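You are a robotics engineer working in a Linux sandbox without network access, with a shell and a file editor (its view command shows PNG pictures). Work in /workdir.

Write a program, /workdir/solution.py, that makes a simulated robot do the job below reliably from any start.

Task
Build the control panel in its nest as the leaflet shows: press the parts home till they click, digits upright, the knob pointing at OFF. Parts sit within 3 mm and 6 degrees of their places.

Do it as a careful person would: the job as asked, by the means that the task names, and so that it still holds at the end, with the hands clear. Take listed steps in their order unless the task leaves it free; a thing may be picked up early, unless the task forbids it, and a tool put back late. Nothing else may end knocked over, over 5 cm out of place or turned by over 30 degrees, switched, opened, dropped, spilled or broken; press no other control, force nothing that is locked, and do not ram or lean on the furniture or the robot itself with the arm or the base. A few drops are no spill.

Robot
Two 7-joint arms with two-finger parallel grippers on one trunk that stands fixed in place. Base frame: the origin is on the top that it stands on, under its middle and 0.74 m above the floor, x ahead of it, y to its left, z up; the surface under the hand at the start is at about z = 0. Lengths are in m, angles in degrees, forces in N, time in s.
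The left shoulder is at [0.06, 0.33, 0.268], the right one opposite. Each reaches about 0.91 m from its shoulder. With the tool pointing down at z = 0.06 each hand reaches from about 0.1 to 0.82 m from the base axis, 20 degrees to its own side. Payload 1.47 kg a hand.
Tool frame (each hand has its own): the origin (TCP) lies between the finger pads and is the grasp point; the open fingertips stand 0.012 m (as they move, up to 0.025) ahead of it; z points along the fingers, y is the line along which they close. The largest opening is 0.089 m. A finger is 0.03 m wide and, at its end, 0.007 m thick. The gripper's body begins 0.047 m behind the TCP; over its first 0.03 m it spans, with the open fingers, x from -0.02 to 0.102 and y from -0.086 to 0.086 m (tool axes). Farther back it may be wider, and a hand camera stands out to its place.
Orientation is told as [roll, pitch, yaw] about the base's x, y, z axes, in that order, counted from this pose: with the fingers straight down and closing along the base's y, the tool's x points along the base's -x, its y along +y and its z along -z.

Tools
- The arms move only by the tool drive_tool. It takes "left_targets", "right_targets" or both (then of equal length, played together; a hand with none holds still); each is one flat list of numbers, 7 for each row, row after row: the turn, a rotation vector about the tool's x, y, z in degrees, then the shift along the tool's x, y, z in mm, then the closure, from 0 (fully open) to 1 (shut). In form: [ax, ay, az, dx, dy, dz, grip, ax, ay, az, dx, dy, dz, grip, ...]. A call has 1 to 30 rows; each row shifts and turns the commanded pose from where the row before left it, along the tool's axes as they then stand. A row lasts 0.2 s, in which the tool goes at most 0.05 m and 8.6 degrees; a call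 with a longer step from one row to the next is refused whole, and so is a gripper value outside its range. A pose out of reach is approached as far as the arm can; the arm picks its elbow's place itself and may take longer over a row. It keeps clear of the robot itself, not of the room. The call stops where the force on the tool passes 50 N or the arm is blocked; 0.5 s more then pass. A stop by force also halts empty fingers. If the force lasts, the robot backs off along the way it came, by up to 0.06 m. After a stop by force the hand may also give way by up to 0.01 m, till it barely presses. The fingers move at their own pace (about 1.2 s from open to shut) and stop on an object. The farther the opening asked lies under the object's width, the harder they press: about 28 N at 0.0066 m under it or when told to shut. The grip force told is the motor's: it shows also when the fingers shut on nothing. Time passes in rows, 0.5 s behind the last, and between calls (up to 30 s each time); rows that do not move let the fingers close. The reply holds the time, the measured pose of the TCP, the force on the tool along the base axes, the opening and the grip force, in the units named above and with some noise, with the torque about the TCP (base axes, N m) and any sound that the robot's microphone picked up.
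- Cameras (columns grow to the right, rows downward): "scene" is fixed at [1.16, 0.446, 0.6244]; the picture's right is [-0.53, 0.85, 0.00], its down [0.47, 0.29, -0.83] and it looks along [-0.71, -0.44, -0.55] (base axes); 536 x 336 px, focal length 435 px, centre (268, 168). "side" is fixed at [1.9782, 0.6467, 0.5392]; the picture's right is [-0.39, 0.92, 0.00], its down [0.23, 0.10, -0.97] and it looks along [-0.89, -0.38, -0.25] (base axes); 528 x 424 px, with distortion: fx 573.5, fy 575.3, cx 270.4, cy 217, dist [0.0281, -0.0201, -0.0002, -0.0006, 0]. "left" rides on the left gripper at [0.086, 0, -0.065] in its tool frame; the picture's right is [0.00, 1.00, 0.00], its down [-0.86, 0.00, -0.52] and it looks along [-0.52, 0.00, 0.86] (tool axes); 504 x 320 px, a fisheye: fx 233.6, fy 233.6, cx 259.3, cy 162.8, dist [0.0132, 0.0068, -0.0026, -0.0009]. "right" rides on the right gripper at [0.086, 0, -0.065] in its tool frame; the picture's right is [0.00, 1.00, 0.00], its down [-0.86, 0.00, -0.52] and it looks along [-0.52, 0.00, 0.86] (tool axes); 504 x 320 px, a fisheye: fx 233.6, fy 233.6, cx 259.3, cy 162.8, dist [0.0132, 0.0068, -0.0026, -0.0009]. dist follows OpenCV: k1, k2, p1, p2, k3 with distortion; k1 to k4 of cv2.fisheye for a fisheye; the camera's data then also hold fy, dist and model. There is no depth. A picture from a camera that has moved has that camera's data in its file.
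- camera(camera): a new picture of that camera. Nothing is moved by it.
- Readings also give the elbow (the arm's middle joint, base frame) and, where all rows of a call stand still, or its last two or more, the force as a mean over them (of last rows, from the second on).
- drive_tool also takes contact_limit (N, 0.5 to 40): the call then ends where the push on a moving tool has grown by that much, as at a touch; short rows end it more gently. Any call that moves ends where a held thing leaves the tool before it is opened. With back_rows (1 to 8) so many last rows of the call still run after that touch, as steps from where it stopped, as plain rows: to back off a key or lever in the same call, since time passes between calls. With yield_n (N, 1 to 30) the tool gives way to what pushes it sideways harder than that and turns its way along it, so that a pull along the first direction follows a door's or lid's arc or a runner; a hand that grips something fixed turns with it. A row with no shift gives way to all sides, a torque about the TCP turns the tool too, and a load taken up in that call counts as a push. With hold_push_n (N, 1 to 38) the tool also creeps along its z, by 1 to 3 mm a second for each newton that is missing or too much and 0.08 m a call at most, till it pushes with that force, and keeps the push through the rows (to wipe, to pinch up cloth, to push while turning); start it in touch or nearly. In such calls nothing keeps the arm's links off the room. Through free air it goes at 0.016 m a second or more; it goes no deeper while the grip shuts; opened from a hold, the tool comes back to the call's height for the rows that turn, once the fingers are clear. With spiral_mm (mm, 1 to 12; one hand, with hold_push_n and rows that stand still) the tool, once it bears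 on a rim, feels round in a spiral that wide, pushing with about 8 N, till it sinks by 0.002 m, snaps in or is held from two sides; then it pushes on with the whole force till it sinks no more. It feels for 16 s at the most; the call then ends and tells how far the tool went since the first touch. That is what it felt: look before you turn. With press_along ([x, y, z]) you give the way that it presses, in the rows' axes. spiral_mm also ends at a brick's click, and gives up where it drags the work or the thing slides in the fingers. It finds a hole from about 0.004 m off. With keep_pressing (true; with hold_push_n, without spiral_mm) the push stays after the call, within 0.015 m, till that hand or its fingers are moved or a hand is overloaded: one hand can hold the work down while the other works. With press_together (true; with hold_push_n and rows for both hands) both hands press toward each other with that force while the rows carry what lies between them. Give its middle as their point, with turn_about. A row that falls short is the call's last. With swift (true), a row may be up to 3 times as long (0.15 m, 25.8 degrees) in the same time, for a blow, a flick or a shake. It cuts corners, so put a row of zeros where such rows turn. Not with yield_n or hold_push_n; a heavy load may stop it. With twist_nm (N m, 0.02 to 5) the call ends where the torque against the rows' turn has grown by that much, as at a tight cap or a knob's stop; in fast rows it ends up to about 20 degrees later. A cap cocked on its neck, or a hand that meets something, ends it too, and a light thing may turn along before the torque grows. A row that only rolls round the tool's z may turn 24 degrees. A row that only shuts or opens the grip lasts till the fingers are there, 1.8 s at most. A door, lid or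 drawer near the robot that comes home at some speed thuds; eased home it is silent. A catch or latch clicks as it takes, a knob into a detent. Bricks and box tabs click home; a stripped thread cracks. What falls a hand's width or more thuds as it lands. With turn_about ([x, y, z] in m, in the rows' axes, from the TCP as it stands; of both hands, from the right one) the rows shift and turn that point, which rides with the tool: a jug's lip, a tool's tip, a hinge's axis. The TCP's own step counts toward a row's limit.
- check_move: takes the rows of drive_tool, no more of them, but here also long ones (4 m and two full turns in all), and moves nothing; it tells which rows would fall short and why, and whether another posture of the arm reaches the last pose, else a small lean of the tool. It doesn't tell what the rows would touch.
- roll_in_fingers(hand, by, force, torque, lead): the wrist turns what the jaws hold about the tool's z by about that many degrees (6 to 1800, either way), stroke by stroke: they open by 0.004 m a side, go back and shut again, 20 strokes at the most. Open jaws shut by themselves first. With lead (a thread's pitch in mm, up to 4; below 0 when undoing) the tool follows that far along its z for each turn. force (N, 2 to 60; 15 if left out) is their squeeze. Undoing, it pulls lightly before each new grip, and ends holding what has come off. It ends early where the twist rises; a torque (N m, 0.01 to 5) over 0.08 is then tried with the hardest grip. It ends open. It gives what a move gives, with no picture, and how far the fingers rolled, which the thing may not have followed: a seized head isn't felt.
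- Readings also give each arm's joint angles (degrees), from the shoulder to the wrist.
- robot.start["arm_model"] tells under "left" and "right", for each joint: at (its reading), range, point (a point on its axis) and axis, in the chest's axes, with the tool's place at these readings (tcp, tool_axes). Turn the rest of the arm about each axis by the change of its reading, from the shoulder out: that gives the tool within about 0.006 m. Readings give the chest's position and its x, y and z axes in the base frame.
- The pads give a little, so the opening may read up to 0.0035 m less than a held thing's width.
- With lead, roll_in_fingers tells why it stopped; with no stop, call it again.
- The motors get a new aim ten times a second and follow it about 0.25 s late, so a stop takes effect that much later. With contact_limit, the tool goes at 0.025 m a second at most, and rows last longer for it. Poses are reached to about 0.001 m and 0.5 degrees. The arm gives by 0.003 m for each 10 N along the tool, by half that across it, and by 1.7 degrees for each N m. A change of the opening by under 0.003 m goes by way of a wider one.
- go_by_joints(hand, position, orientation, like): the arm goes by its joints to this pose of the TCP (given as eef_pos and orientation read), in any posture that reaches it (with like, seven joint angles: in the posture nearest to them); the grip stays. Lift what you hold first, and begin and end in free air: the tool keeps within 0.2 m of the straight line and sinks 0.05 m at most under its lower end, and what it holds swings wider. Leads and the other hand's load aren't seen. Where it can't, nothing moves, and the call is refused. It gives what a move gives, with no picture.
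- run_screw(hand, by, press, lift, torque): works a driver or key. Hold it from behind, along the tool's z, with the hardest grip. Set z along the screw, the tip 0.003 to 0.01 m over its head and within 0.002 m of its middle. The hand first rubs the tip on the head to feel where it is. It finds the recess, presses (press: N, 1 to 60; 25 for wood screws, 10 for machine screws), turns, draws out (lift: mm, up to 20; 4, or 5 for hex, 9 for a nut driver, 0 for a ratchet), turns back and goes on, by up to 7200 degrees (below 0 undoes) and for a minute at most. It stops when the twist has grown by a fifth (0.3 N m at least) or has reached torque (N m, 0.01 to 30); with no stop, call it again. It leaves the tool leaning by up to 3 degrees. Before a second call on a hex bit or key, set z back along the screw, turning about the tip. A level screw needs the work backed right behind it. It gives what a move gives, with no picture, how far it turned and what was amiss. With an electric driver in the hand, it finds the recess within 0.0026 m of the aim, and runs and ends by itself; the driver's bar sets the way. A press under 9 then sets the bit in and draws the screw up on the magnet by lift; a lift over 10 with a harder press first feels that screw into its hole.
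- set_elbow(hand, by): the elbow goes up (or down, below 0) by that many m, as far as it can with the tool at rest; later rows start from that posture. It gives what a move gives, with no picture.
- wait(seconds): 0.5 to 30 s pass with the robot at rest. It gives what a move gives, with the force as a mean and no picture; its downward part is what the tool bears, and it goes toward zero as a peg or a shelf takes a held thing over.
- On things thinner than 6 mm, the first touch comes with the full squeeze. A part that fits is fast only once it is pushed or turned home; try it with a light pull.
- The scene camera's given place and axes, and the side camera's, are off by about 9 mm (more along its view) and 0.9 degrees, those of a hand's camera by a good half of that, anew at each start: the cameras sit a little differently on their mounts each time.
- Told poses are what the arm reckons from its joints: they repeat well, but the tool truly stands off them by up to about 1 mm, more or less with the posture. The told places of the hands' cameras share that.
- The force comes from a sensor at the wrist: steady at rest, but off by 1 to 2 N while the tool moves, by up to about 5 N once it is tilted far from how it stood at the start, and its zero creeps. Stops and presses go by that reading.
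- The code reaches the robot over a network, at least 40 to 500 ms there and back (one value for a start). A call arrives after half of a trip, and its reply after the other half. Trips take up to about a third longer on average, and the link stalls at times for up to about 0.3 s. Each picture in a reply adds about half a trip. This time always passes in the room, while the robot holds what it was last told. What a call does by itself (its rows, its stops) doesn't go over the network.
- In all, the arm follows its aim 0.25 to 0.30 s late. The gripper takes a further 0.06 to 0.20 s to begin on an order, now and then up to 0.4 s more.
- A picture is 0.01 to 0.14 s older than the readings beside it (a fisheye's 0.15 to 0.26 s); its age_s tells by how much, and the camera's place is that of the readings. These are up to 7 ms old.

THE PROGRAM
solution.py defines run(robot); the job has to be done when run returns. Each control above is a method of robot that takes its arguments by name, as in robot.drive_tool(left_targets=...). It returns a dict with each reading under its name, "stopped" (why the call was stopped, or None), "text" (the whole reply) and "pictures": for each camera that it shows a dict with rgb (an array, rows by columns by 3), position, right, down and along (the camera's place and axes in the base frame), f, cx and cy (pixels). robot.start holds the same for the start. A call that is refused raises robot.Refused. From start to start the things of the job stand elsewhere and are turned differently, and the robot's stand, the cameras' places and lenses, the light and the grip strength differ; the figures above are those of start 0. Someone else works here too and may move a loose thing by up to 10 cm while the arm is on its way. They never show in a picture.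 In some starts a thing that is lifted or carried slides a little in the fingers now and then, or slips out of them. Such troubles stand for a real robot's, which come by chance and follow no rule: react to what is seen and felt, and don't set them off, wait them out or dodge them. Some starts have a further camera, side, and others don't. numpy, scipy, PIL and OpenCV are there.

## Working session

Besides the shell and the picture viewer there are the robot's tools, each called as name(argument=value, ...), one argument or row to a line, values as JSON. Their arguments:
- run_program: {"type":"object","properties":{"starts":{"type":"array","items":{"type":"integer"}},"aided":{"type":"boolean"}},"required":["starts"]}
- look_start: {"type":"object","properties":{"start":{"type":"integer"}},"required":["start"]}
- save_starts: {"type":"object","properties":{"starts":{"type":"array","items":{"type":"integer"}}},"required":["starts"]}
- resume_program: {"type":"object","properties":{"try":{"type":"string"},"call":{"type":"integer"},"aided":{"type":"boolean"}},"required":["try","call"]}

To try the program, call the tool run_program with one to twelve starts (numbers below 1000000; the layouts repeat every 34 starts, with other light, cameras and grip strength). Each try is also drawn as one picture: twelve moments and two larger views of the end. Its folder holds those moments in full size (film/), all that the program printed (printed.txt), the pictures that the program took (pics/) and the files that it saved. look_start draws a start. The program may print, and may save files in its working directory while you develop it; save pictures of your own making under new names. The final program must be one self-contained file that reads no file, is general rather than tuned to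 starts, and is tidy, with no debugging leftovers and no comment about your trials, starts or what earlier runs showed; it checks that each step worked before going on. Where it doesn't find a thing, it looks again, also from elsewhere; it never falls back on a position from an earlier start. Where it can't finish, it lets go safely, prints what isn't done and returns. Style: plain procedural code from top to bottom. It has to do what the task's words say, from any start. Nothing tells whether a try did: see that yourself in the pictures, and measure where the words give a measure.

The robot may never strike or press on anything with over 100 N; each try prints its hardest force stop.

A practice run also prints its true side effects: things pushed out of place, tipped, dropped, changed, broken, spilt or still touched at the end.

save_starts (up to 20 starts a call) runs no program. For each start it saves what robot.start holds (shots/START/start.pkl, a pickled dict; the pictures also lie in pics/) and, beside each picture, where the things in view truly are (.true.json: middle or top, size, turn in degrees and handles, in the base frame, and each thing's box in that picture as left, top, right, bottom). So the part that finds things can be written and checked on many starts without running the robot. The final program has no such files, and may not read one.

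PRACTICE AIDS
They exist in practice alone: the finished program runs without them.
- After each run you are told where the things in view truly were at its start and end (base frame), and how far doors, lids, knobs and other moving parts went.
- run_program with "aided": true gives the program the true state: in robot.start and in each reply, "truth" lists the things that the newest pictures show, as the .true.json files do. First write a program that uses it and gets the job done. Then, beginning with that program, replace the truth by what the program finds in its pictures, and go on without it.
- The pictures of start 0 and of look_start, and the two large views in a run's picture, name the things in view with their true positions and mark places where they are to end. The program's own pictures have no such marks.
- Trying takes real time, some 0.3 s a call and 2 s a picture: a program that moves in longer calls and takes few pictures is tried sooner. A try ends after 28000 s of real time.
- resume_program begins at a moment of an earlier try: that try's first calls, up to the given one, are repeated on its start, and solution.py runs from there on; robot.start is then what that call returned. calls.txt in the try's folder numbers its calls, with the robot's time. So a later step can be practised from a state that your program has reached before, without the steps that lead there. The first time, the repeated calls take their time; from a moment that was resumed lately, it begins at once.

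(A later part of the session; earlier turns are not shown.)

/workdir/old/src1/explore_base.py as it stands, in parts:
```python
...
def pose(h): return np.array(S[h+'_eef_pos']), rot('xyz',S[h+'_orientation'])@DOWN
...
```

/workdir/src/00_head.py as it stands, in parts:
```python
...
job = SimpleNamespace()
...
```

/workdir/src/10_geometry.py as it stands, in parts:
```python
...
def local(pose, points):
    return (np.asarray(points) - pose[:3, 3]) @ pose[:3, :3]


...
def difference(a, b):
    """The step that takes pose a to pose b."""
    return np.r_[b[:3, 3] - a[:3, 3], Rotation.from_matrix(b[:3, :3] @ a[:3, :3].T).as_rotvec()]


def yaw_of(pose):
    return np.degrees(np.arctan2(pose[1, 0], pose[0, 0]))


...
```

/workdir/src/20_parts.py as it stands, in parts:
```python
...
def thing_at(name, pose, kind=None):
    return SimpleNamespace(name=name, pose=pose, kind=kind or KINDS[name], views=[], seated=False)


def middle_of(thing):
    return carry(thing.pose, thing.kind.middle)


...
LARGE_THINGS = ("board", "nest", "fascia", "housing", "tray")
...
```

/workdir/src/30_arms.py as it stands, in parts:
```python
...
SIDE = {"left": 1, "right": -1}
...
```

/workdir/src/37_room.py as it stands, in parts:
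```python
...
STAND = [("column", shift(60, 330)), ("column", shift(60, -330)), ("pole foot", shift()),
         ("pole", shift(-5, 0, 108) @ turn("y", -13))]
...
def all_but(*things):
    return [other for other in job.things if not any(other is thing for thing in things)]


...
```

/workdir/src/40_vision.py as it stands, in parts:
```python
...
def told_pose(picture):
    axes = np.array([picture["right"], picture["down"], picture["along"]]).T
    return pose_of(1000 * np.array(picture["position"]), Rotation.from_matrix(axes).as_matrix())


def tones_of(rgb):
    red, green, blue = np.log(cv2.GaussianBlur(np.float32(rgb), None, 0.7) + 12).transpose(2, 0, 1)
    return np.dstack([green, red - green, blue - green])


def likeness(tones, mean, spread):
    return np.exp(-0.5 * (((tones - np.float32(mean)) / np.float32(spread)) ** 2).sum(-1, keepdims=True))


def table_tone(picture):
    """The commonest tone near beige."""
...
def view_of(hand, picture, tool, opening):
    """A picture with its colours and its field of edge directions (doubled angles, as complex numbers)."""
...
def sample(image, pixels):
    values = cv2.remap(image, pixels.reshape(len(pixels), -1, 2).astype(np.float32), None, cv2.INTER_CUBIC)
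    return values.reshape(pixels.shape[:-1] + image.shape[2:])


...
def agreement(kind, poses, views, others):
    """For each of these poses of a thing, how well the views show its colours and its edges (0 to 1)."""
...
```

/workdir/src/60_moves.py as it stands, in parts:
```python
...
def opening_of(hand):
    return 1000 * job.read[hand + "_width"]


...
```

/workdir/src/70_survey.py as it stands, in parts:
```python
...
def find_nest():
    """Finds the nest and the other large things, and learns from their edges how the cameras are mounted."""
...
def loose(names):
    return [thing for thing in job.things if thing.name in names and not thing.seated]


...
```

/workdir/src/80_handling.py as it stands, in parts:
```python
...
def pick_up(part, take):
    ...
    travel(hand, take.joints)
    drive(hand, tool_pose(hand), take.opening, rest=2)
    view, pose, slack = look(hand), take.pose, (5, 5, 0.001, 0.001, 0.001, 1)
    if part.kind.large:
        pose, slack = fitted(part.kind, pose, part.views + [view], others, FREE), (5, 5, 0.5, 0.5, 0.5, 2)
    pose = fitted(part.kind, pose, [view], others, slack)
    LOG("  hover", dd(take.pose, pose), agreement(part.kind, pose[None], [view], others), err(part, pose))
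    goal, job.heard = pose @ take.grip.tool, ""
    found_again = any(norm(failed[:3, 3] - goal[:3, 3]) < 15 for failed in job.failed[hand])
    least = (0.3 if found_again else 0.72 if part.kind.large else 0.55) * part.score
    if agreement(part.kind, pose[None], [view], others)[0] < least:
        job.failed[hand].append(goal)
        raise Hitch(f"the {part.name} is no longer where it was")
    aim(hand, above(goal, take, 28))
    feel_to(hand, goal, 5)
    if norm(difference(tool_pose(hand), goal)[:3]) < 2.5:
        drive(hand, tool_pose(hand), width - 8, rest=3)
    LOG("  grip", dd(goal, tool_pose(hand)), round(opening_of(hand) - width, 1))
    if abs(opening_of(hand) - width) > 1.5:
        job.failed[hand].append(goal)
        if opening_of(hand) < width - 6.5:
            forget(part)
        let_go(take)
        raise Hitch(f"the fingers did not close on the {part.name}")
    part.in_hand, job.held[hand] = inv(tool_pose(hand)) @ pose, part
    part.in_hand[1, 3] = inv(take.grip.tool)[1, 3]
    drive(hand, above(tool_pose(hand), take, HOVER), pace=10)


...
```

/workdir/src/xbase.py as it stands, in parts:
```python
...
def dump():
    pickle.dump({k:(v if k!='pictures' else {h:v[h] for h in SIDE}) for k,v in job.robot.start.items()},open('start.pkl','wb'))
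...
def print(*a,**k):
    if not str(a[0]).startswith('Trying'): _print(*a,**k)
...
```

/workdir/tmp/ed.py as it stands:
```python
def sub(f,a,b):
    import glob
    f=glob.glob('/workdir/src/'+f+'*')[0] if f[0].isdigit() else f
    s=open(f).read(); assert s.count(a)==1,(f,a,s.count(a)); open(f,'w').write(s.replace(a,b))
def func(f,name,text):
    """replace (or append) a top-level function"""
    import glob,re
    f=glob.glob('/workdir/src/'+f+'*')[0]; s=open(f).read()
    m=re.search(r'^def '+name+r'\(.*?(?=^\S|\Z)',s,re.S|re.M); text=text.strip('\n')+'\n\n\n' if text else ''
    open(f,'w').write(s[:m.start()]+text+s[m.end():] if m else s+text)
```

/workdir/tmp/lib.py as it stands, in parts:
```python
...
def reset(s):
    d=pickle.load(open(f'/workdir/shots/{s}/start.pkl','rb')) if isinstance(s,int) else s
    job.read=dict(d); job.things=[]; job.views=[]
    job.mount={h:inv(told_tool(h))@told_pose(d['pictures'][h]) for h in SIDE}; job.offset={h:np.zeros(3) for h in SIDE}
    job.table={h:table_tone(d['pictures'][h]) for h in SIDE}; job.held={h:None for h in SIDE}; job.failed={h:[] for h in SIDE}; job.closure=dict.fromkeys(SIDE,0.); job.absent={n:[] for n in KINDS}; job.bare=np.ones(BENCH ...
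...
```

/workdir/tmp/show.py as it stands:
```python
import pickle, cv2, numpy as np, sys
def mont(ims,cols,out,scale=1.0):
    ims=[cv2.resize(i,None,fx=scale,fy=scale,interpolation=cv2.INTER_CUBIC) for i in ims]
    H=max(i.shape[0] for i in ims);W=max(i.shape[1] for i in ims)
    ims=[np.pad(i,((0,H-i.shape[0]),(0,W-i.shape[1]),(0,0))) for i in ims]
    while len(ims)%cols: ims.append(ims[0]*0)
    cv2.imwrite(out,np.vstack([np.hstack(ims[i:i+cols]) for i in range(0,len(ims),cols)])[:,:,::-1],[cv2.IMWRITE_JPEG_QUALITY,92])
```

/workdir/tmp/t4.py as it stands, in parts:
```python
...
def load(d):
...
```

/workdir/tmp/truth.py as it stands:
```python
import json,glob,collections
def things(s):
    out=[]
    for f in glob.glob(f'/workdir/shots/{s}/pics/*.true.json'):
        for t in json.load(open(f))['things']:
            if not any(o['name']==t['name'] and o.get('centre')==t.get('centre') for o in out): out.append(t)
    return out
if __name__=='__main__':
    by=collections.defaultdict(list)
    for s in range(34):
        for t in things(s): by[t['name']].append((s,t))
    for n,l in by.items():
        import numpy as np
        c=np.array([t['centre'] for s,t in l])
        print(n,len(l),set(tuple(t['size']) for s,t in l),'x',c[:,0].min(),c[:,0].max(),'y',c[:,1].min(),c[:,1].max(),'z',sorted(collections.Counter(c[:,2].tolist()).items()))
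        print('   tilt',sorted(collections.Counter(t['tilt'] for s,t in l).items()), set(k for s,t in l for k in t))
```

View /workdir/tmp/a.jpg

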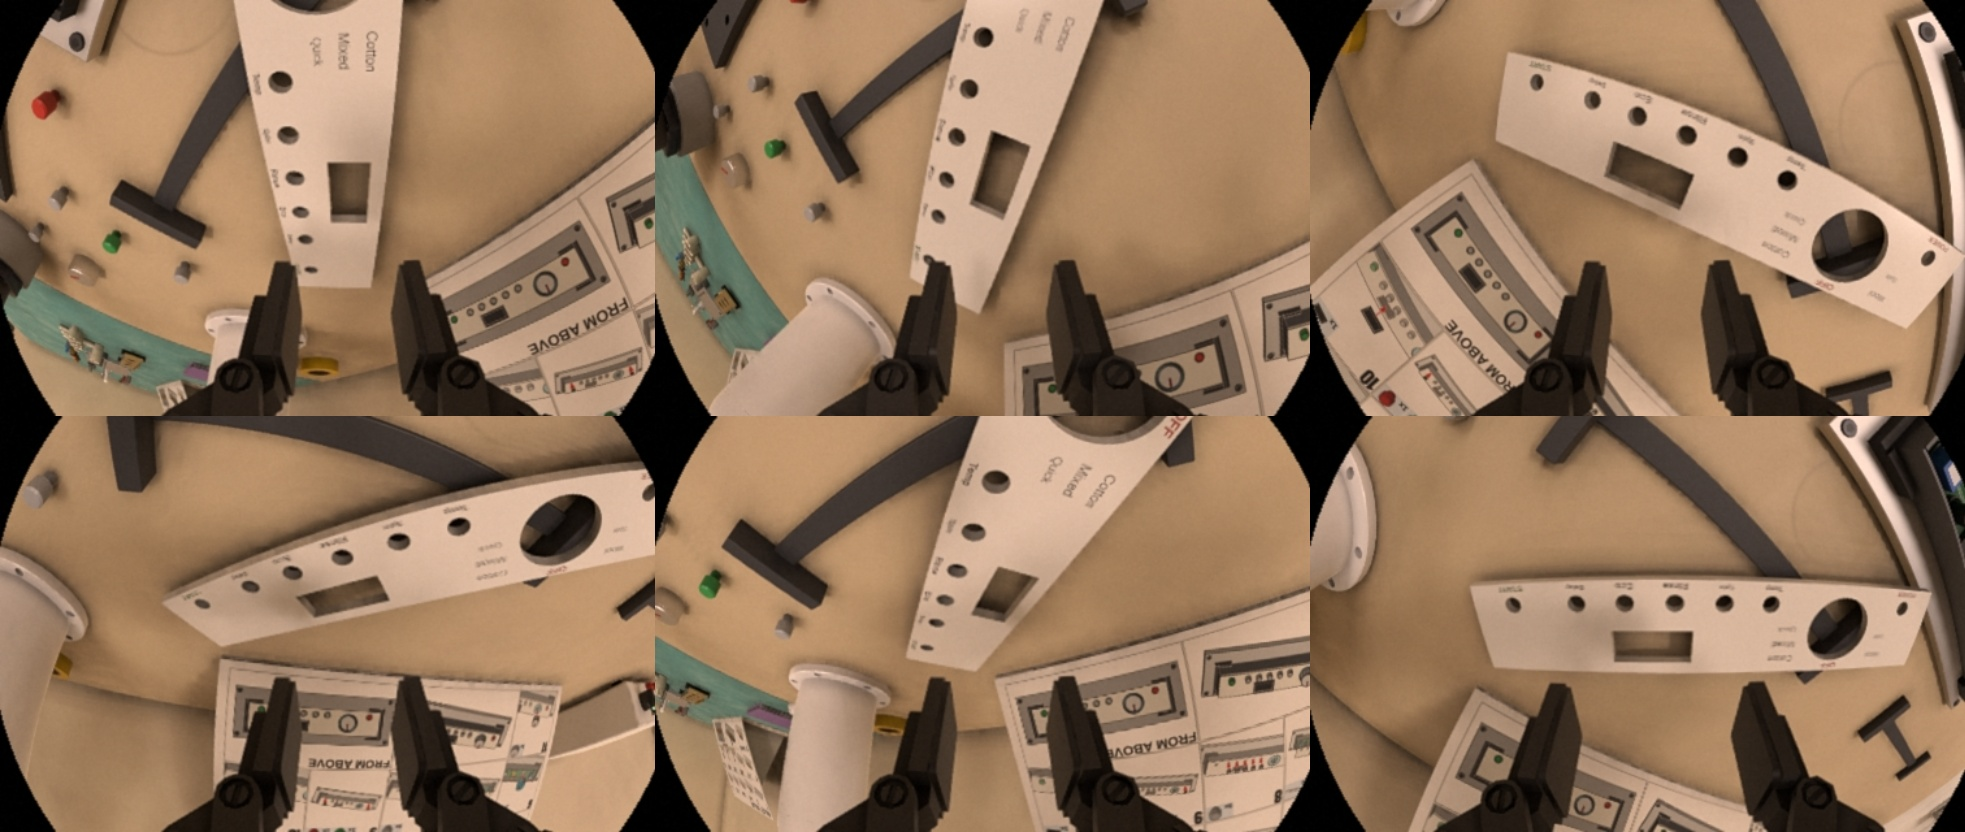

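View /workdir/tmp/knobs.jpg

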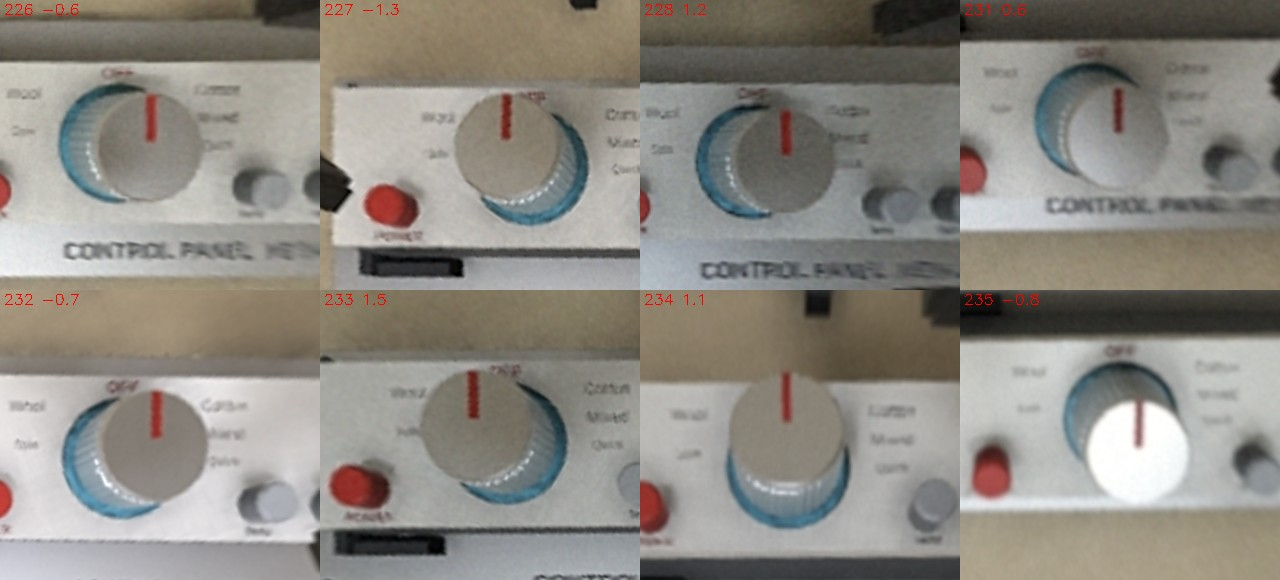

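```bash
cd /workdir && sed -n 1,75p src/40_vision.py | cut -c1-170; grep -n -A14 "^COLOURS" src/20_parts.py; grep -n -A22 "^def agreement" src/*.py | cut -c1-190; grep -n "LIKELY, SURE\|LIKELY =" src/*.py | head -3; sed -n 38,60p src/50_finding.py
```

```text
# ------------------------------------------------------------------ seeing with the hand cameras

def told_pose(picture):
    axes = np.array([picture["right"], picture["down"], picture["along"]]).T
    return pose_of(1000 * np.array(picture["position"]), Rotation.from_matrix(axes).as_matrix())


def tones_of(rgb):
    red, green, blue = np.log(cv2.GaussianBlur(np.float32(rgb), None, 0.7) + 12).transpose(2, 0, 1)
    return np.dstack([green, red - green, blue - green])


def likeness(tones, mean, spread):
    return np.exp(-0.5 * (((tones - np.float32(mean)) / np.float32(spread)) ** 2).sum(-1, keepdims=True))


def table_tone(picture):
    """The commonest tone near beige."""
    tones, table = tones_of(picture["rgb"]), (5.1, 0.08, -0.2)
    for spread in (0.06, 0.04, 0.03, 0.02, 0.02, 0.02):
        weight = likeness(tones, table, (0.3, spread, spread))
        table = (weight * tones).sum((0, 1)) / weight.sum()
    return table


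def colours_of(rgb, table):
    """For each pixel the chances of the colours, judged against the table round about."""
    tones = tones_of(rgb)
    small = tones[2::4, 2::4]
    weight = likeness(small, table, (0.3, 0.025, 0.025))
    near = (cv2.GaussianBlur(weight * small, None, 5) + 0.02 * table) / (cv2.GaussianBlur(weight, None, 5) + 0.02)[..., None]
    tones -= cv2.resize(near, tones.shape[1::-1])
    tones[..., 0] = np.clip(tones[..., 0], -1.2, 0.4)
    odds = np.dstack([likeness(tones, mean, spread) for mean, spread in COLOURS.values()])
    return odds / (odds.sum(-1, keepdims=True) + np.float32(1e-4))


def view_of(hand, picture, tool, opening):
    """A picture with its colours and its field of edge directions (doubled angles, as complex numbers)."""
    rgb = np.float32(picture["rgb"])
    soft = cv2.GaussianBlur(np.sqrt(rgb + 10), None, 0.8)
    slope = cv2.Sobel(soft, -1, 1, 0) + 1j * cv2.Sobel(soft, -1, 0, 1)
    power = (np.abs(slope) ** 2).sum(-1)
    return SimpleNamespace(hand=hand, lens=picture, tool=tool, opening=opening, rgb=rgb, tones=tones_of(rgb),
                           field=np.complex64((slope ** 2).sum(-1) / (power + 3 + 4 * np.median(power))),
                           colours=colours_of(rgb, job.table[hand]))


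def eye_of(view):
    return pose_of(job.offset[view.hand]) @ view.tool @ job.mount[view.hand]


def fisheye(view, angle):
    return np.polyval([*view.lens["dist"][::-1], 1], angle ** 2)


def project(view, points):
    seen = local(eye_of(view), points)
    aside = np.hypot(seen[..., :1], seen[..., 1:2]) + 1e-9
    angle = np.minimum(np.arctan2(aside, seen[..., 2:]), 1.4)
    return seen[..., :2] * (view.lens["f"] * angle * fisheye(view, angle) / aside) + (view.lens["cx"], view.lens["cy"])


def sample(image, pixels):
    values = cv2.remap(image, pixels.reshape(len(pixels), -1, 2).astype(np.float32), None, cv2.INTER_CUBIC)
    return values.reshape(pixels.shape[:-1] + image.shape[2:])


def in_sight(view, points, others=()):
    """Which points the view shows, hidden neither by the fingers nor by the other things."""
    x, y = np.moveaxis(project(view, points), -1, 0)
    seen = ((x > 5) & (y > 5) & (x < view.rgb.shape[1] - 6) & (y < view.rgb.shape[0] - 6)
            & (np.hypot(x - view.lens["cx"], y - view.lens["cy"]) < view.lens["f"]))
    eye, tool, low = eye_of(view)[:3, 3], pose_of(job.offset[view.hand]) @ view.tool, seen & (y > view.lens["cy"] - 15)
    seen[low] = ~hidden_by(gripper_at(tool, view.opening).kind.solids[:9], local(tool, eye), local(tool, points[low]), 1)
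5:COLOURS = {
6-    "table": ((-0.1, 0.01, -0.02), (0.3, 0.035, 0.055)),
7-    "pale": ((0.15, -0.07, 0.16), (0.3, 0.05, 0.07)),
8-    "dark": ((-0.95, -0.06, 0.13), (0.35, 0.09, 0.16)),
9-    "green": ((-0.4, -0.6, -0.2), (0.5, 0.25, 0.15)),
10-    "cyan": ((0.0, -0.45, 0.24), (0.4, 0.13, 0.08)),
11-    "blue": ((-0.7, -0.25, 0.56), (0.5, 0.16, 0.18)),
12-    "red": ((-0.7, 0.8, 0.05), (0.6, 0.27, 0.2)),
13-}
14-
15-
16-def kind_of(period, **paint):
17-    """A kind of thing from its solids, grouped by colour. Flat solids are marks on the others.
18-
19-    The period is the turn after which it looks the same, 0 for a round thing.
src/40_vision.py:87:def agreement(kind, poses, views, others):
src/40_vision.py-88-    """For each of these poses of a thing, how well the views show its colours and its edges (0 to 1)."""
src/40_vision.py-89-    edges, directions = (values[::1 + len(values) // 250] for values in kind.edges)
src/40_vision.py-90-    probes, count = np.vstack([kind.skin, edges]), len(kind.skin)
src/40_vision.py-91-    points = probes @ poses[:, :3, :3].transpose(0, 2, 1) + poses[:, None, :3, 3]
src/40_vision.py-92-    ahead = points[:, count:] + 0.1 * directions @ poses[:, :3, :3].transpose(0, 2, 1)
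src/40_vision.py-93-    hits, tries = np.zeros((2, len(poses), len(probes)))
src/40_vision.py-94-    for view in views:
src/40_vision.py-95-        seen = in_sight(view, points, others)
src/40_vision.py-96-        seen &= ~hidden_by(kind.solids, (inv(poses) @ eye_of(view))[:, None, :3, 3], probes, -0.15)
src/40_vision.py-97-        pixels = project(view, points)
src/40_vision.py-98-        along = (project(view, ahead) - pixels[:, count:]) @ (1, 1j) + 1e-9
src/40_vision.py-99-        x, y = np.moveaxis(np.rint(pixels * seen[..., None]).astype(int), -1, 0)
src/40_vision.py-100-        hits += seen * np.c_[view.colours[y[:, :count], x[:, :count], kind.colours],
src/40_vision.py-101-                             -(view.field[y[:, count:], x[:, count:]] * along.conj() / along).real]
src/40_vision.py-102-        tries += seen
src/40_vision.py-103-    upward = np.c_[np.maximum(poses[:, 2, :3] @ kind.outward.T, 0.2), np.ones((len(poses), len(edges)))]
src/40_vision.py-104-    return np.mean([hit.mean(1) / (tried.mean(1) + 0.03)
src/40_vision.py-105-                    for hit, tried in zip(np.hsplit(upward * hits, [count]), np.hsplit(upward * tries, [count]))], 0)
src/40_vision.py-106-
src/40_vision.py-107-
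src/40_vision.py-108-def patch_of(view, thing):
src/40_vision.py-109-    """The eye, points on the floor round and behind a small thing, the tones seen toward them, and what stands there."""
src/50_finding.py:4:LIKELY, SURE = 1.4, 2.35
        if rim[:, 2].min() < 45:
            cv2.fillConvexPoly(under, cv2.convexHull(np.int32(np.rint((rim[:, 1::-1] - BENCH[0, 0, ::-1]) / CELL))), 1)
    return under > 0


def deck_heights():
    """For each cell the height at which a fallen part would come to lie."""
    return np.max([cells_under(thing) * (thing.pose[2, 3] + DECKS[thing.name]) for thing in job.things if thing.name in DECKS], 0)


def spots_of(kind, colours, count):
    """Merits and rough poses of the patches on a map that have a kind's colours and size, the best first."""
    shade = colours[..., [np.bincount(kind.colours).argmax()] if kind.large else np.unique(kind.colours)].sum(-1)
    span = np.arange(-(kind.size[0] // (2 * CELL)) - 8, kind.size[0] // (2 * CELL) + 9) * CELL
    points = np.dstack(np.meshgrid(span, span, [0], indexing="ij"))
    prisms = [(is_round, centre * (1, 1, 0), half + (0, 0, 99)) for is_round, centre, half in kind.solids]
    yaws, merits = range(0, 180, 4 if kind.large else 30), []
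    for yaw in yaws:
        gap = gap_to(prisms, local(turn("z", yaw), points) + kind.middle)
        inside, rim = gap < 0, (gap > 4) & (gap < 14)
        merits.append(cv2.filter2D(shade, -1, inside / inside.sum() - (0.6 if kind.large else 1.5) * rim / rim.sum()))
    merit, spots = np.max(merits, 0), []
    while len(spots) < count and merit.max() > 0.2:
```

save_starts(
  starts=[229],
)

```text
shots/229: start.pkl, pics/000_scene.true.json, pics/000_right.true.json, pics/000_left.true.json, pics/000_side.true.json
```

```bash
cd /workdir && cat > tmp/q.py <<'E'
exec(open('tmp/lib.py').read()); import json
reset(229)
print(job.table)
d='runs/046_start229/pics/'
fs=sorted(glob.glob(d+'*.png'),key=lambda f:int(os.path.basename(f).split('_')[0]))
fs=[f for f in fs if 'left' in f or 'right' in f]
def vw(f):
    c=json.load(open(f[:-3]+'json')); c['rgb']=cv2.imread(f)[...,::-1].copy(); h='left' if 'left' in f else 'right'
    return view_of(h,c,told_pose(c)@inv(job.mount[h]),88.8)
out=[]
for f in [fs[3],fs[9],fs[10],fs[-1],fs[-4],fs[-6]]:
    v=vw(f); print(f)
    out.append(np.vstack([v.rgb[...,::-1],255*v.colours[...,[2,1,0]]]))
cv2.imwrite('tmp/a.jpg',np.vstack([np.hstack(out[:3]),np.hstack(out[3:])]))
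v=vw(fs[-1]); print('fascia',v.tones[170:185,160:220].mean((0,1)),'table',v.tones[80:110,160:260].mean((0,1)))
E
python tmp/q.py
```

```text
{'left': array([ 5.05,  0.09, -0.19], dtype=float32), 'right': array([ 5.24,  0.17, -0.16], dtype=float32)}
runs/046_start229/pics/014_left.png
runs/046_start229/pics/044_right.png
runs/046_start229/pics/049_right.png
runs/046_start229/pics/1437_right.png
runs/046_start229/pics/1426_right.png
runs/046_start229/pics/1413_right.png
fascia [ 5.09  0.17 -0.16] table [ 4.99  0.23 -0.29]
[ WARN:0@1.052] global loadsave.cpp:1063 imwrite_ Unsupported depth image for selected encoder is fallbacked to CV_8U.
```

```bash
cd /workdir && cat > tmp/e.py <<'E'
from ed import *
func('40','table_tone','''def table_tone(picture):
    """The commonest bright tone that a picture shows of the bench before the robot."""
    seen = local(told_pose(picture), np.array(list(product(range(100, 801, 10), range(-300, 301, 10), [0]))))
    aside = np.hypot(seen[:, :1], seen[:, 1:2]) + 1e-9
    pixels = seen[:, :2] * picture["f"] * np.arctan2(aside, seen[:, 2:]) / aside + (picture["cx"], picture["cy"])
    tones = sample(tones_of(picture["rgb"]), pixels)
    tones = tones[tones[:, 0] > 4.2]
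    table = max(tones[::5], key=lambda tone: likeness(tones, tone, (0.3, 0.02, 0.02)).sum())
    for _ in range(4):
        weight = likeness(tones, table, (0.3, 0.02, 0.02))
        table = (weight * tones).sum(0) / weight.sum()
    return table
''')
E
PYTHONPATH=tmp python tmp/e.py; cat > tmp/q2.py <<'E'
exec(open('tmp/lib.py').read())
def old(picture):
    tones, table = tones_of(picture["rgb"]), (5.1, 0.08, -0.2)
    for spread in (0.06, 0.04, 0.03, 0.02, 0.02, 0.02):
        weight = likeness(tones, table, (0.3, spread, spread))
        table = (weight * tones).sum((0, 1)) / weight.sum()
    return table
def shares(picture,t):
    seen = local(told_pose(picture), np.array(list(product(range(100, 801, 10), range(-300, 301, 10), [0]))))
    aside = np.hypot(seen[:, :1], seen[:, 1:2]) + 1e-9
    pixels = seen[:, :2] * picture["f"] * np.arctan2(aside, seen[:, 2:]) / aside + (picture["cx"], picture["cy"])
    tones = sample(tones_of(picture["rgb"]), pixels); tones = tones[tones[:, 0] > 4.2]
    return len(tones),(np.abs(tones-t)[:,1:].max(1)<0.05).mean()
D=[];S=[];T=[]
for f in sorted(glob.glob('shots/*/start.pkl')+glob.glob('runs/0[234]*/start.pkl')):
    d=pickle.load(open(f,'rb'))
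    for h in SIDE:
        p=d['pictures'].get(h)
        if p is None: continue
        a,b=old(p),table_tone(p); D.append(b-a); S.append(shares(p,b)); T.append(b)
        if np.abs(b-a)[1:].max()>0.012 or abs(b-a)[0]>0.12 or S[-1][1]<0.55: print(f,h,a,b,S[-1])
D=np.array(D); print(len(D),np.percentile(D,[2,50,98],axis=0)*100,np.min(S,0),np.min(T,0),np.max(T,0))
E
timeout 100 python tmp/q2.py
```

```text
runs/020_start28/start.pkl left [ 5.22  0.1  -0.18] [ 5.16  0.1  -0.19] (3567, np.float64(0.703111858704794))
runs/021_start28/start.pkl left [ 5.22  0.1  -0.18] [ 5.16  0.1  -0.19] (3567, np.float64(0.703111858704794))
runs/022_start28/start.pkl left [ 5.22  0.1  -0.18] [ 5.16  0.1  -0.19] (3567, np.float64(0.703111858704794))
runs/023_start28/start.pkl left [ 5.22  0.1  -0.18] [ 5.16  0.1  -0.19] (3567, np.float64(0.703111858704794))
runs/024_start26/start.pkl left [ 5.1   0.09 -0.21] [ 5.05  0.09 -0.22] (2969, np.float64(0.4503199730549006))
runs/024_start26/start.pkl right [ 4.99  0.12 -0.23] [ 4.97  0.12 -0.24] (3602, np.float64(0.5358134369794558))
runs/025_start26/start.pkl left [ 5.1   0.09 -0.21] [ 5.05  0.09 -0.22] (2969, np.float64(0.4503199730549006))
runs/025_start26/start.pkl right [ 4.99  0.12 -0.23] [ 4.97  0.12 -0.24] (3602, np.float64(0.5358134369794558))
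runs/025_start36/start.pkl left [ 5.12  0.05 -0.15] [ 5.06  0.06 -0.16] (3392, np.float64(0.7231721698113207))
runs/025_start39/start.pkl left [ 5.08  0.06 -0.13] [ 4.99  0.06 -0.14] (2793, np.float64(0.7203723594701038))
runs/025_start50/start.pkl left [ 4.96  0.06 -0.2 ] [ 4.93  0.07 -0.21] (3102, np.float64(0.5973565441650548))
runs/026_start26/start.pkl left [ 5.1   0.09 -0.21] [ 5.05  0.09 -0.22] (2969, np.float64(0.4503199730549006))
runs/026_start26/start.pkl right [ 4.99  0.12 -0.23] [ 4.97  0.12 -0.24] (3602, np.float64(0.5358134369794558))
runs/026_start38/start.pkl left [ 5.08  0.07 -0.19] [ 5.04  0.07 -0.2 ] (3394, np.float64(0.7197996464348851))
runs/026_start40/start.pkl left [ 5.12  0.03 -0.15] [ 5.07  0.03 -0.17] (3435, np.float64(0.7478893740902475))
runs/026_start50/start.pkl left [ 4.96  0.06 -0.2 ] [ 4.93  0.07 -0.21] (3102, np.float64(0.5973565441650548))
runs/029_start49/start.pkl left [ 5.14  0.02 -0.12] [ 5.07  0.03 -0.13] (3726, np.float64(0.7195383789586688))
runs/029_start60/start.pkl left [ 4.87  0.05 -0.15] [ 4.85  0.05 -0.17] (3534, np.float64(0.4663271080928127))
runs/029_start60/start.pkl right [ 4.99  0.07 -0.18] [ 4.97  0.07 -0.19] (2981, np.float64(0.5498154981549815))
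runs/029_start67/start.pkl left [ 5.13  0.11 -0.19] [ 5.07  0.11 -0.2 ] (2764, np.float64(0.7167149059334298))
runs/032_start70/start.pkl left [ 5.08  0.07 -0.18] [ 5.01  0.08 -0.2 ] (3350, np.float64(0.7176119402985075))
runs/032_start73/start.pkl left [ 5.15 -0.01 -0.11] [ 5.08 -0.01 -0.12] (3451, np.float64(0.7006664734859461))
runs/040_start62/start.pkl left [ 5.12  0.06 -0.14] [ 5.06  0.07 -0.15] (3233, np.float64(0.7070832044540675))
runs/040_start66/start.pkl left [ 5.13  0.09 -0.19] [ 5.07  0.09 -0.2 ] (3424, np.float64(0.7117406542056075))
runs/041_start117/start.pkl left [ 5.3   0.08 -0.16] [ 5.22  0.08 -0.18] (2834, np.float64(0.6079745942131263))
runs/041_start128/start.pkl left [ 5.07  0.1  -0.22] [ 5.07  0.1  -0.23] (3478, np.float64(0.4741230592294422))
runs/042_start2/start.pkl left [ 5.22  0.09 -0.16] [ 5.14  0.1  -0.17] (3189, np.float64(0.7118218877391032))
runs/042_start4/start.pkl left [ 5.08  0.09 -0.18] [ 5.03  0.09 -0.19] (3366, np.float64(0.720736779560309))
runs/042_start5/start.pkl left [ 4.99  0.05 -0.15] [ 4.93  0.06 -0.17] (3578, np.float64(0.7193963107881498))
runs/042_start6/start.pkl left [ 5.11  0.14 -0.19] [ 5.07  0.14 -0.21] (3340, np.float64(0.7194610778443113))
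runs/043_start119/start.pkl left [ 5.1   0.08 -0.17] [ 5.01  0.09 -0.18] (3370, np.float64(0.7002967359050445))
runs/043_start151/start.pkl left [ 5.02  0.09 -0.19] [ 4.99  0.1  -0.2 ] (3174, np.float64(0.7091997479521109))
runs/043_start169/start.pkl left [ 5.16  0.03 -0.14] [ 5.08  0.03 -0.16] (2898, np.float64(0.7263630089717046))
runs/045_start119/start.pkl left [ 5.1   0.08 -0.17] [ 5.01  0.09 -0.18] (3370, np.float64(0.7002967359050445))
shots/16/start.pkl left [ 5.08  0.05 -0.17] [ 5.05  0.06 -0.18] (3298, np.float64(0.6064281382656155))
shots/19/start.pkl left [ 5.16  0.05 -0.15] [ 5.08  0.06 -0.17] (2699, np.float64(0.668766209707299))
shots/2/start.pkl left [ 5.22  0.09 -0.16] [ 5.14  0.1  -0.17] (3189, np.float64(0.7118218877391032))
shots/229/start.pkl right [ 5.24  0.17 -0.16] [ 5.15  0.22 -0.26] (2823, np.float64(0.6904002833864683))
shots/26/start.pkl left [ 5.1   0.09 -0.21] [ 5.05  0.09 -0.22] (2969, np.float64(0.4503199730549006))
shots/26/start.pkl right [ 4.99  0.12 -0.23] [ 4.97  0.12 -0.24] (3602, np.float64(0.5358134369794558))
shots/28/start.pkl left [ 5.22  0.1  -0.18] [ 5.16  0.1  -0.19] (3566, np.float64(0.7033090297251823))
shots/30/start.pkl left [ 5.06  0.05 -0.15] [ 5.01  0.06 -0.16] (2873, np.float64(0.7333797424295162))
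shots/32/start.pkl left [ 5.18  0.06 -0.14] [ 5.1   0.07 -0.16] (3147, np.float64(0.6847791547505561))
shots/4/start.pkl left [ 5.08  0.09 -0.18] [ 5.03  0.09 -0.19] (3366, np.float64(0.720736779560309))
shots/5/start.pkl left [ 4.99  0.05 -0.15] [ 4.93  0.06 -0.17] (3578, np.float64(0.7193963107881498))
shots/6/start.pkl left [ 5.11  0.14 -0.19] [ 5.07  0.14 -0.21] (3340, np.float64(0.7194610778443113))
250 [[-8.1  -0.17 -1.51]
 [-2.31  0.13 -0.49]
 [ 4.9   0.44  0.68]] [2197.      0.45] [ 4.85 -0.03 -0.26] [ 5.36  0.22 -0.1 ]
```

save_starts(
  starts=[232,231,226,228],
)

```text
shots/232: start.pkl, pics/000_scene.true.json, pics/000_right.true.json, pics/000_left.true.json, pics/000_side.true.json
shots/231: start.pkl, pics/000_scene.true.json, pics/000_right.true.json, pics/000_left.true.json, pics/000_side.true.json
shots/226: start.pkl, pics/000_scene.true.json, pics/000_right.true.json, pics/000_left.true.json, pics/000_side.true.json
shots/228: start.pkl, pics/000_scene.true.json, pics/000_right.true.json, pics/000_left.true.json, pics/000_side.true.json
```

```bash
cd /workdir && cat > tmp/q3.py <<'E'
exec(open('tmp/q2.py').read().split("D=[]")[0])
for s in (226,228,231,232):
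    d=pickle.load(open(f'shots/{s}/start.pkl','rb'))
    for h in SIDE: print(s,h,old(d['pictures'][h]),table_tone(d['pictures'][h]))
R=[]
for f in sorted(glob.glob('shots/*/start.pkl')+glob.glob('runs/0[34]*/start.pkl')+glob.glob('runs/029*/start.pkl')):
    d=pickle.load(open(f,'rb'))
    for h in SIDE:
        picture=d['pictures'].get(h)
        if picture is None: continue
        t=table_tone(picture)
        seen = local(told_pose(picture), np.array(list(product(range(100, 801, 10), range(-300, 301, 10), [0]))))
        aside = np.hypot(seen[:, :1], seen[:, 1:2]) + 1e-9
        pixels = seen[:, :2] * picture["f"] * np.arctan2(aside, seen[:, 2:]) / aside + (picture["cx"], picture["cy"])
        tones = sample(tones_of(picture["rgb"]), pixels); tones = tones[tones[:, 0] > 4.2]
        m=lambda tone: likeness(tones, tone, (0.3, 0.02, 0.02)).sum()
        R.append((round(max(m(x) for x in tones[::5] if abs(x-t)[2]>0.07)/m(t),2),f,h))
print(sorted(R)[-5:])
E
timeout 100 python tmp/q3.py; cat > tmp/q.py <<'E'
exec(open('tmp/lib.py').read()); import json
reset(232)
d='runs/046_start232/pics/'
fs=sorted(glob.glob(d+'*.png'),key=lambda f:int(os.path.basename(f).split('_')[0]))
fs=[f for f in fs if 'left' in f or 'right' in f]
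print(len(fs))
I=[]
for f in fs[108:168:2]:
    im=cv2.resize(cv2.imread(f),None,fx=.62,fy=.62,interpolation=cv2.INTER_AREA); cv2.putText(im,os.path.basename(f)[:-4],(3,14),0,.5,(0,0,255),1); I.append(im)
cv2.imwrite('tmp/a.jpg',np.vstack([np.hstack(I[k:k+6]) for k in range(0,30,6)]))
E
python tmp/q.py
```

```text
226 left [ 5.16  0.1  -0.18] [ 5.13  0.11 -0.19]
226 right [ 5.05  0.08 -0.18] [ 5.08  0.08 -0.17]
228 left [ 5.07  0.05 -0.14] [ 5.02  0.05 -0.15]
228 right [ 5.19  0.11 -0.17] [ 5.19  0.11 -0.17]
231 left [ 5.16  0.07 -0.16] [ 5.12  0.07 -0.17]
231 right [ 5.    0.08 -0.17] [ 5.02  0.08 -0.17]
232 left [ 5.04  0.05 -0.13] [ 4.96  0.06 -0.14]
232 right [ 5.17  0.08 -0.14] [ 5.17  0.08 -0.14]
[(np.float32(0.57), 'shots/26/start.pkl', 'right'), (np.float32(0.66), 'runs/029_start60/start.pkl', 'right'), (np.float32(0.8), 'runs/041_start128/start.pkl', 'left'), (np.float32(0.89), 'runs/029_start60/start.pkl', 'left'), (np.float32(0.94), 'shots/26/start.pkl', 'left')]
257
```

```bash
cd /workdir && cat > tmp/e.py <<'E'
from ed import *
func('40','table_tone','''def table_tone(picture):
    """The warmest of the common bright tones that a picture shows of the bench before the robot."""
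    seen = local(told_pose(picture), np.array(list(product(range(100, 801, 10), range(-300, 301, 10), [0]))))
    aside = np.hypot(seen[:, :1], seen[:, 1:2]) + 1e-9
    pixels = seen[:, :2] * picture["f"] * np.arctan2(aside, seen[:, 2:]) / aside + (picture["cx"], picture["cy"])
    tones = sample(tones_of(picture["rgb"]), pixels)
    tones, spread = tones[tones[:, 0] > 4.2], (0.3, 0.02, 0.02)
    counts = np.array([likeness(tones, tone, spread).sum() for tone in tones])
    table = min(tones[counts > 0.4 * counts.max()], key=lambda tone: tone[2])
    for _ in range(6):
        weight = likeness(tones, table, spread)
        table = (weight * tones).sum(0) / weight.sum()
    return table
''')
sub('80','''    found_again = any(norm(failed[:3, 3] - goal[:3, 3]) < 15 for failed in job.failed[hand])
    least = (0.3 if found_again else''','''    failures = sum(norm(failed[:3, 3] - goal[:3, 3]) < 15 for failed in job.failed[hand])
    least = (0.3 if failures else''')
sub('80',"        if opening_of(hand) < width - 6.5:","        if opening_of(hand) < width - 6.5 or failures > 2:")
E
PYTHONPATH=tmp python tmp/e.py; sed -i 's/>0.012 or abs(b-a)\[0\]>0.12 or S\[-1\]\[1\]<0.55/>0.02 or abs(b-a)[0]>0.12/' tmp/q2.py; sed -i "s/glob.glob('runs\/0\[234\]\*\/start.pkl')/glob.glob('runs\/04[013]*\/start.pkl')+glob.glob('runs\/029*\/start.pkl')/" tmp/q2.py; timeout 100 python tmp/q2.py
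```

```text
shots/229/start.pkl right [ 5.24  0.17 -0.16] [ 5.14  0.23 -0.26] (2823, np.float64(0.6904002833864683))
150 [[-8.16 -0.16 -1.57]
 [-2.36  0.13 -0.51]
 [ 4.88  0.47  0.62]] [2197.      0.45] [ 4.85 -0.02 -0.26] [ 5.36  0.23 -0.12]
```

View /workdir/tmp/a.jpg

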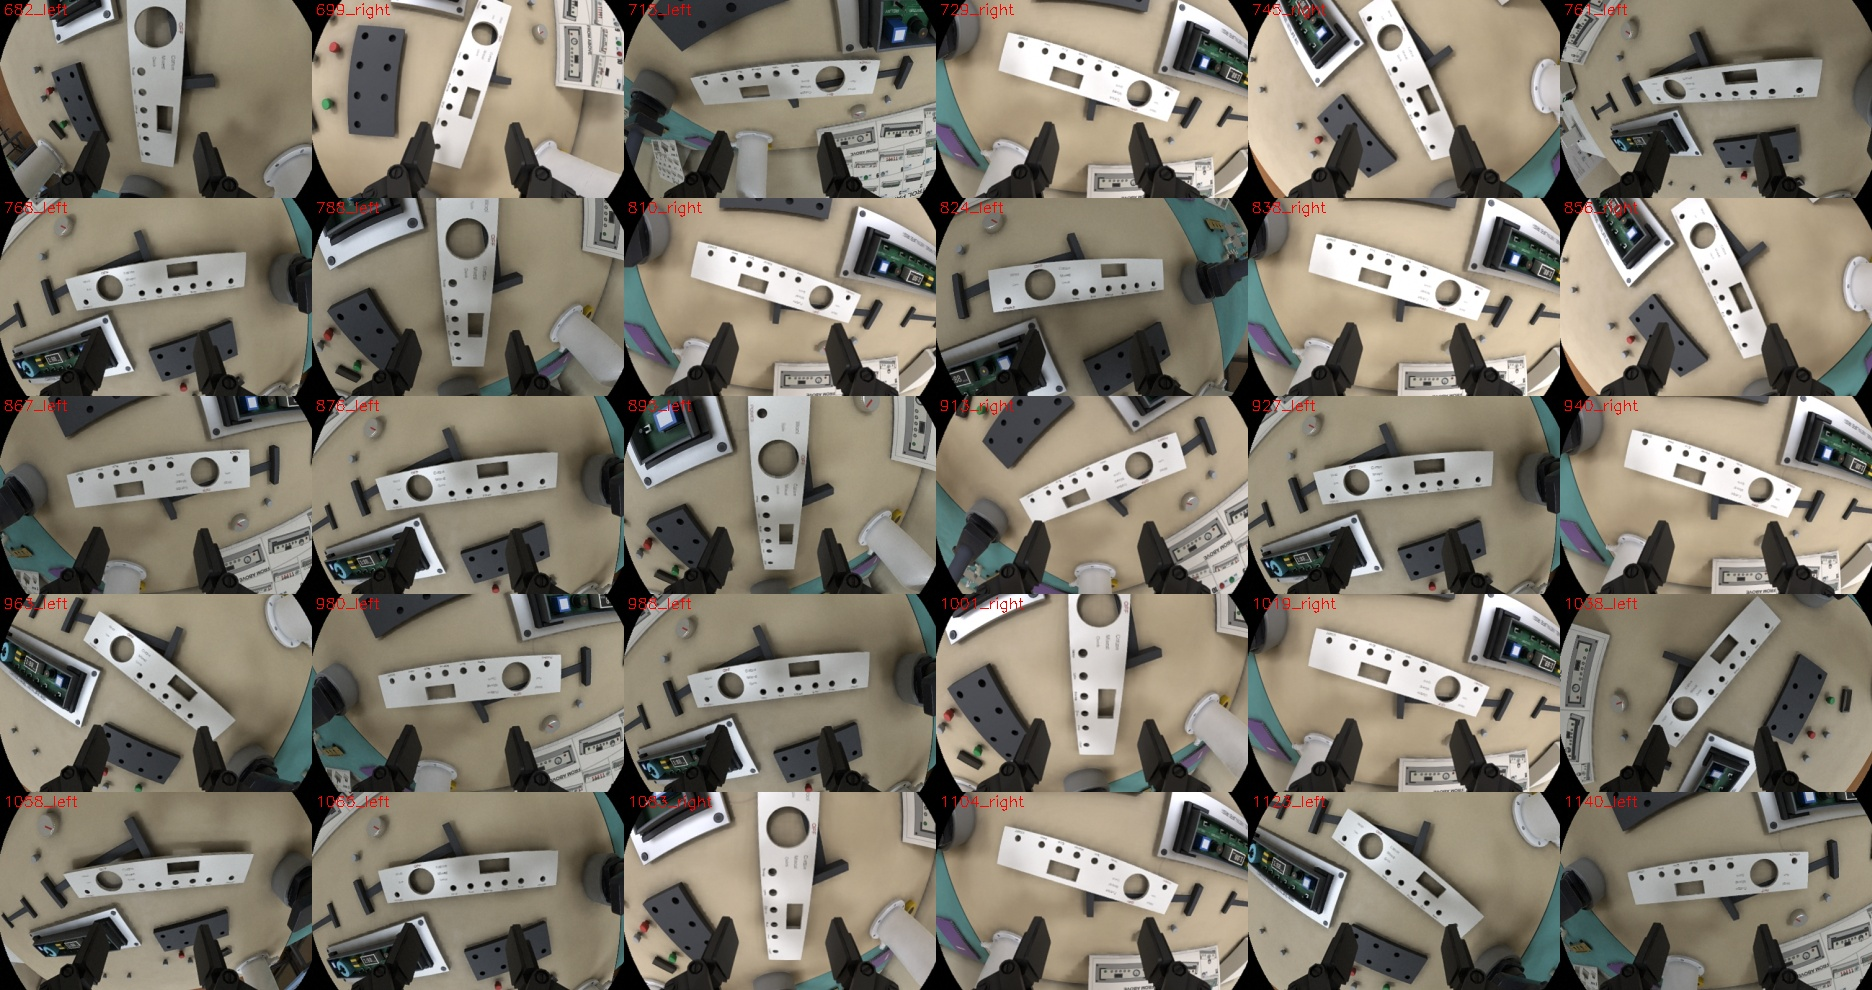

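```bash
cd /workdir && grep -n -A42 "^def calibrate" src/*.py | cut -d- -f3- | cut -c1-170; grep -n -A24 "^def edge_errors" src/*.py | cut -d- -f3- | cut -c1-170; cat > tmp/q.py <<'E'
exec(open('tmp/lib.py').read()); import json
def LOG(*a): pass
reset(232); job.things=[thing_at(*e) for e in STAND]; job.bare[:]=False
d='runs/046_start232/pics/'
fs=sorted(glob.glob(d+'*.png'),key=lambda f:int(os.path.basename(f).split('_')[0]))
fs=[f for f in fs if ('left' in f or 'right' in f) and '/000' not in f]
M={h:job.mount[h].copy() for h in SIDE}
def vw(f):
    c=json.load(open(f[:-3]+'json')); c['rgb']=cv2.imread(f)[...,::-1].copy(); h='left' if 'left' in f else 'right'
    return view_of(h,c,told_pose(c)@inv(M[h]),88.8)
def rep():
    for h in SIDE:
        e=difference(np.eye(4),inv(M[h])@job.mount[h]); print(h,e[:3],np.degrees(e[3:]),job.offset[h],[(t.name,round(float(agreement(t.kind,t.pose[None],[v for v in job.views if v.hand==h],all_but(t))[0]),2)) for t in loose(LARGE_THINGS)],flush=True)
job.views=[vw(f) for f in fs[:12]]
c0=calibrate
def calibrate(*a):
    pickle.dump([(t.name,t.pose) for t in job.things],open(f'tmp/th{len(a[2])}.pkl','wb')); c0(*a); rep(); print([(t.name,middle_of(t).round(),round(yaw_of(t.pose))) for t in loose(LARGE_THINGS)])
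if len(sys.argv)<2: find_nest()
E
timeout 90 python tmp/q.py
```

```text
src/40_vision.py:209:def calibrate(views, things, reaches):
    """Fits the cameras' mounts, the arms' small offsets and the given things to all views at once."""
    first = {"left": 0, "right": 9}
    stiffness = np.r_[np.tile([1.0] * 6 + [100] * 3, 2),
                      np.ravel([[1, 1, 1e9, 1e12, 1e12, 1] if thing.name == "nest" else [1] * 6 for thing in things])]
    for reach in reaches:
        matrix, pull = np.diag(stiffness), np.zeros(len(stiffness))
        for hand, at in first.items():
            pull[at + 6:at + 9] = -100 * job.offset[hand]
        for (index, thing), view in product(enumerate(things), views):
            others = [other for other in things if other is not thing]
            points, rates, error, weight = edge_errors(view, thing.kind, thing.pose, others, reach)
            eye, rows, at = eye_of(view), np.zeros((len(points), len(pull))), first[view.hand]
            rows[:, at:at + 9] = -np.c_[rates @ eye[:3, :3], np.cross(points - eye[:3, 3], rates) @ eye[:3, :3], rates]
            rows[:, 18 + 6 * index:24 + 6 * index] = np.c_[rates, np.cross(points - thing.pose[:3, 3], rates)]
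            matrix += rows.T @ (rows * weight[:, None])
            pull += rows.T @ (weight * error)
        step = np.linalg.solve(matrix, pull)
        for hand, at in first.items():
            job.mount[hand] = job.mount[hand] @ nudged(np.eye(4), step[at:at + 6])
            job.offset[hand] = job.offset[hand] + step[at + 6:at + 9]
        for thing, change in zip(things, step[18:].reshape(-1, 6)):
            thing.pose = nudged(thing.pose, change)


src/40_vision.py:148:def edge_errors(view, kind, pose, others, reach):
    """Edge points in sight, their pixels per mm across the edge, how far off the picture's edge is, and a weight."""
    eye = local(pose, eye_of(view)[:3, 3])
    flanks = flanks_of(kind.solids, eye)
    points = np.vstack([kind.edges[0], flanks])
    directions = np.vstack([kind.edges[1], np.tile((0, 0, 1), (len(flanks), 1))])
    seen = in_sight(view, carry(pose, points), others) & ~hidden_by(kind.solids, eye, points, -0.15)
    points, directions = carry(pose, points[seen]), directions[seen] @ pose[:3, :3].T
    if not len(points):
        return points, points, np.zeros(0), np.zeros(0)
    pixels = project(view, points)
    rates = 10 * (project(view, points[:, None] + 0.1 * np.eye(3)) - pixels[:, None])
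    along = unit(np.einsum("ni,nij->nj", directions, rates))
    normals, steps = along[:, ::-1] * (1, -1), np.arange(-reach - 1, reach + 1.1, 0.5)
    across = pixels[:, None] + normals[:, None] * steps[:, None]
    profile = sum(sample(view.rgb, across + k * along[:, None]) for k in (-1, 0, 1)) / 3
    slope = norm(profile[:, 2:] - profile[:, :-2], axis=-1)
    before, here, after = slope[:, :-2], slope[:, 1:-1], slope[:, 2:]
    merit = ((here >= after) & (here > before) & (here > 4)) * np.sqrt(here) * np.exp(-1.4 * (steps[2:-2] / reach) ** 2)
    best = np.arange(len(points)), merit.argmax(1)
    error = steps[2:-2][best[1]] + np.clip(
        0.25 * (before - after)[best] / np.minimum((before + after - 2 * here)[best], -1e-6), -0.5, 0.5)
    weight = (merit[best] > 0) * np.minimum(here[best] / 25, 1) / (1 + (error / (0.3 * reach)) ** 2)
    return points, np.einsum("nij,nj->ni", rates, normals), error, weight

left [ 9.08 -3.48  0.73] [-0.07 -0.02 -0.24] [-0.21  0.74 -0.17] [('board', 0.75), ('nest', 0.79), ('fascia', 0.92), ('housing', 0.63), ('tray', 0.89)]
right [2.55 1.64 4.3 ] [-0.38  0.3  -0.37] [ 0.21 -0.74  0.47] [('board', 0.74), ('nest', 0.86), ('fascia', 0.94), ('housing', 0.78), ('tray', 0.88)]
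[('board', array([ 589., -126.,   32.]), 104), ('nest', array([519.,   5.,  11.]), 180), ('fascia', array([250., -87.,  19.]), 168), ('housing', array([509., 114.,  17.]), -2), ('tray', array([229.,  65.,   7.]), 0)]
left [ 9.2  -3.74  1.19] [-0.08 -0.05 -0.18] [-0.13  0.62 -0.06] [('board', 0.7), ('nest', 0.79), ('fascia', 0.92), ('housing', 0.67), ('tray', 0.89)]
right [2.51 1.88 4.42] [-0.33  0.29 -0.34] [ 0.14 -0.62  0.38] [('board', 0.74), ('nest', 0.86), ('fascia', 0.94), ('housing', 0.78), ('tray', 0.88)]
[('board', array([ 589., -126.,   32.]), 104), ('nest', array([519.,   5.,  11.]), 180), ('fascia', array([250., -86.,  19.]), 168), ('housing', array([509., 117.,  15.]), -2), ('tray', array([229.,  65.,   6.]), 0)]
```

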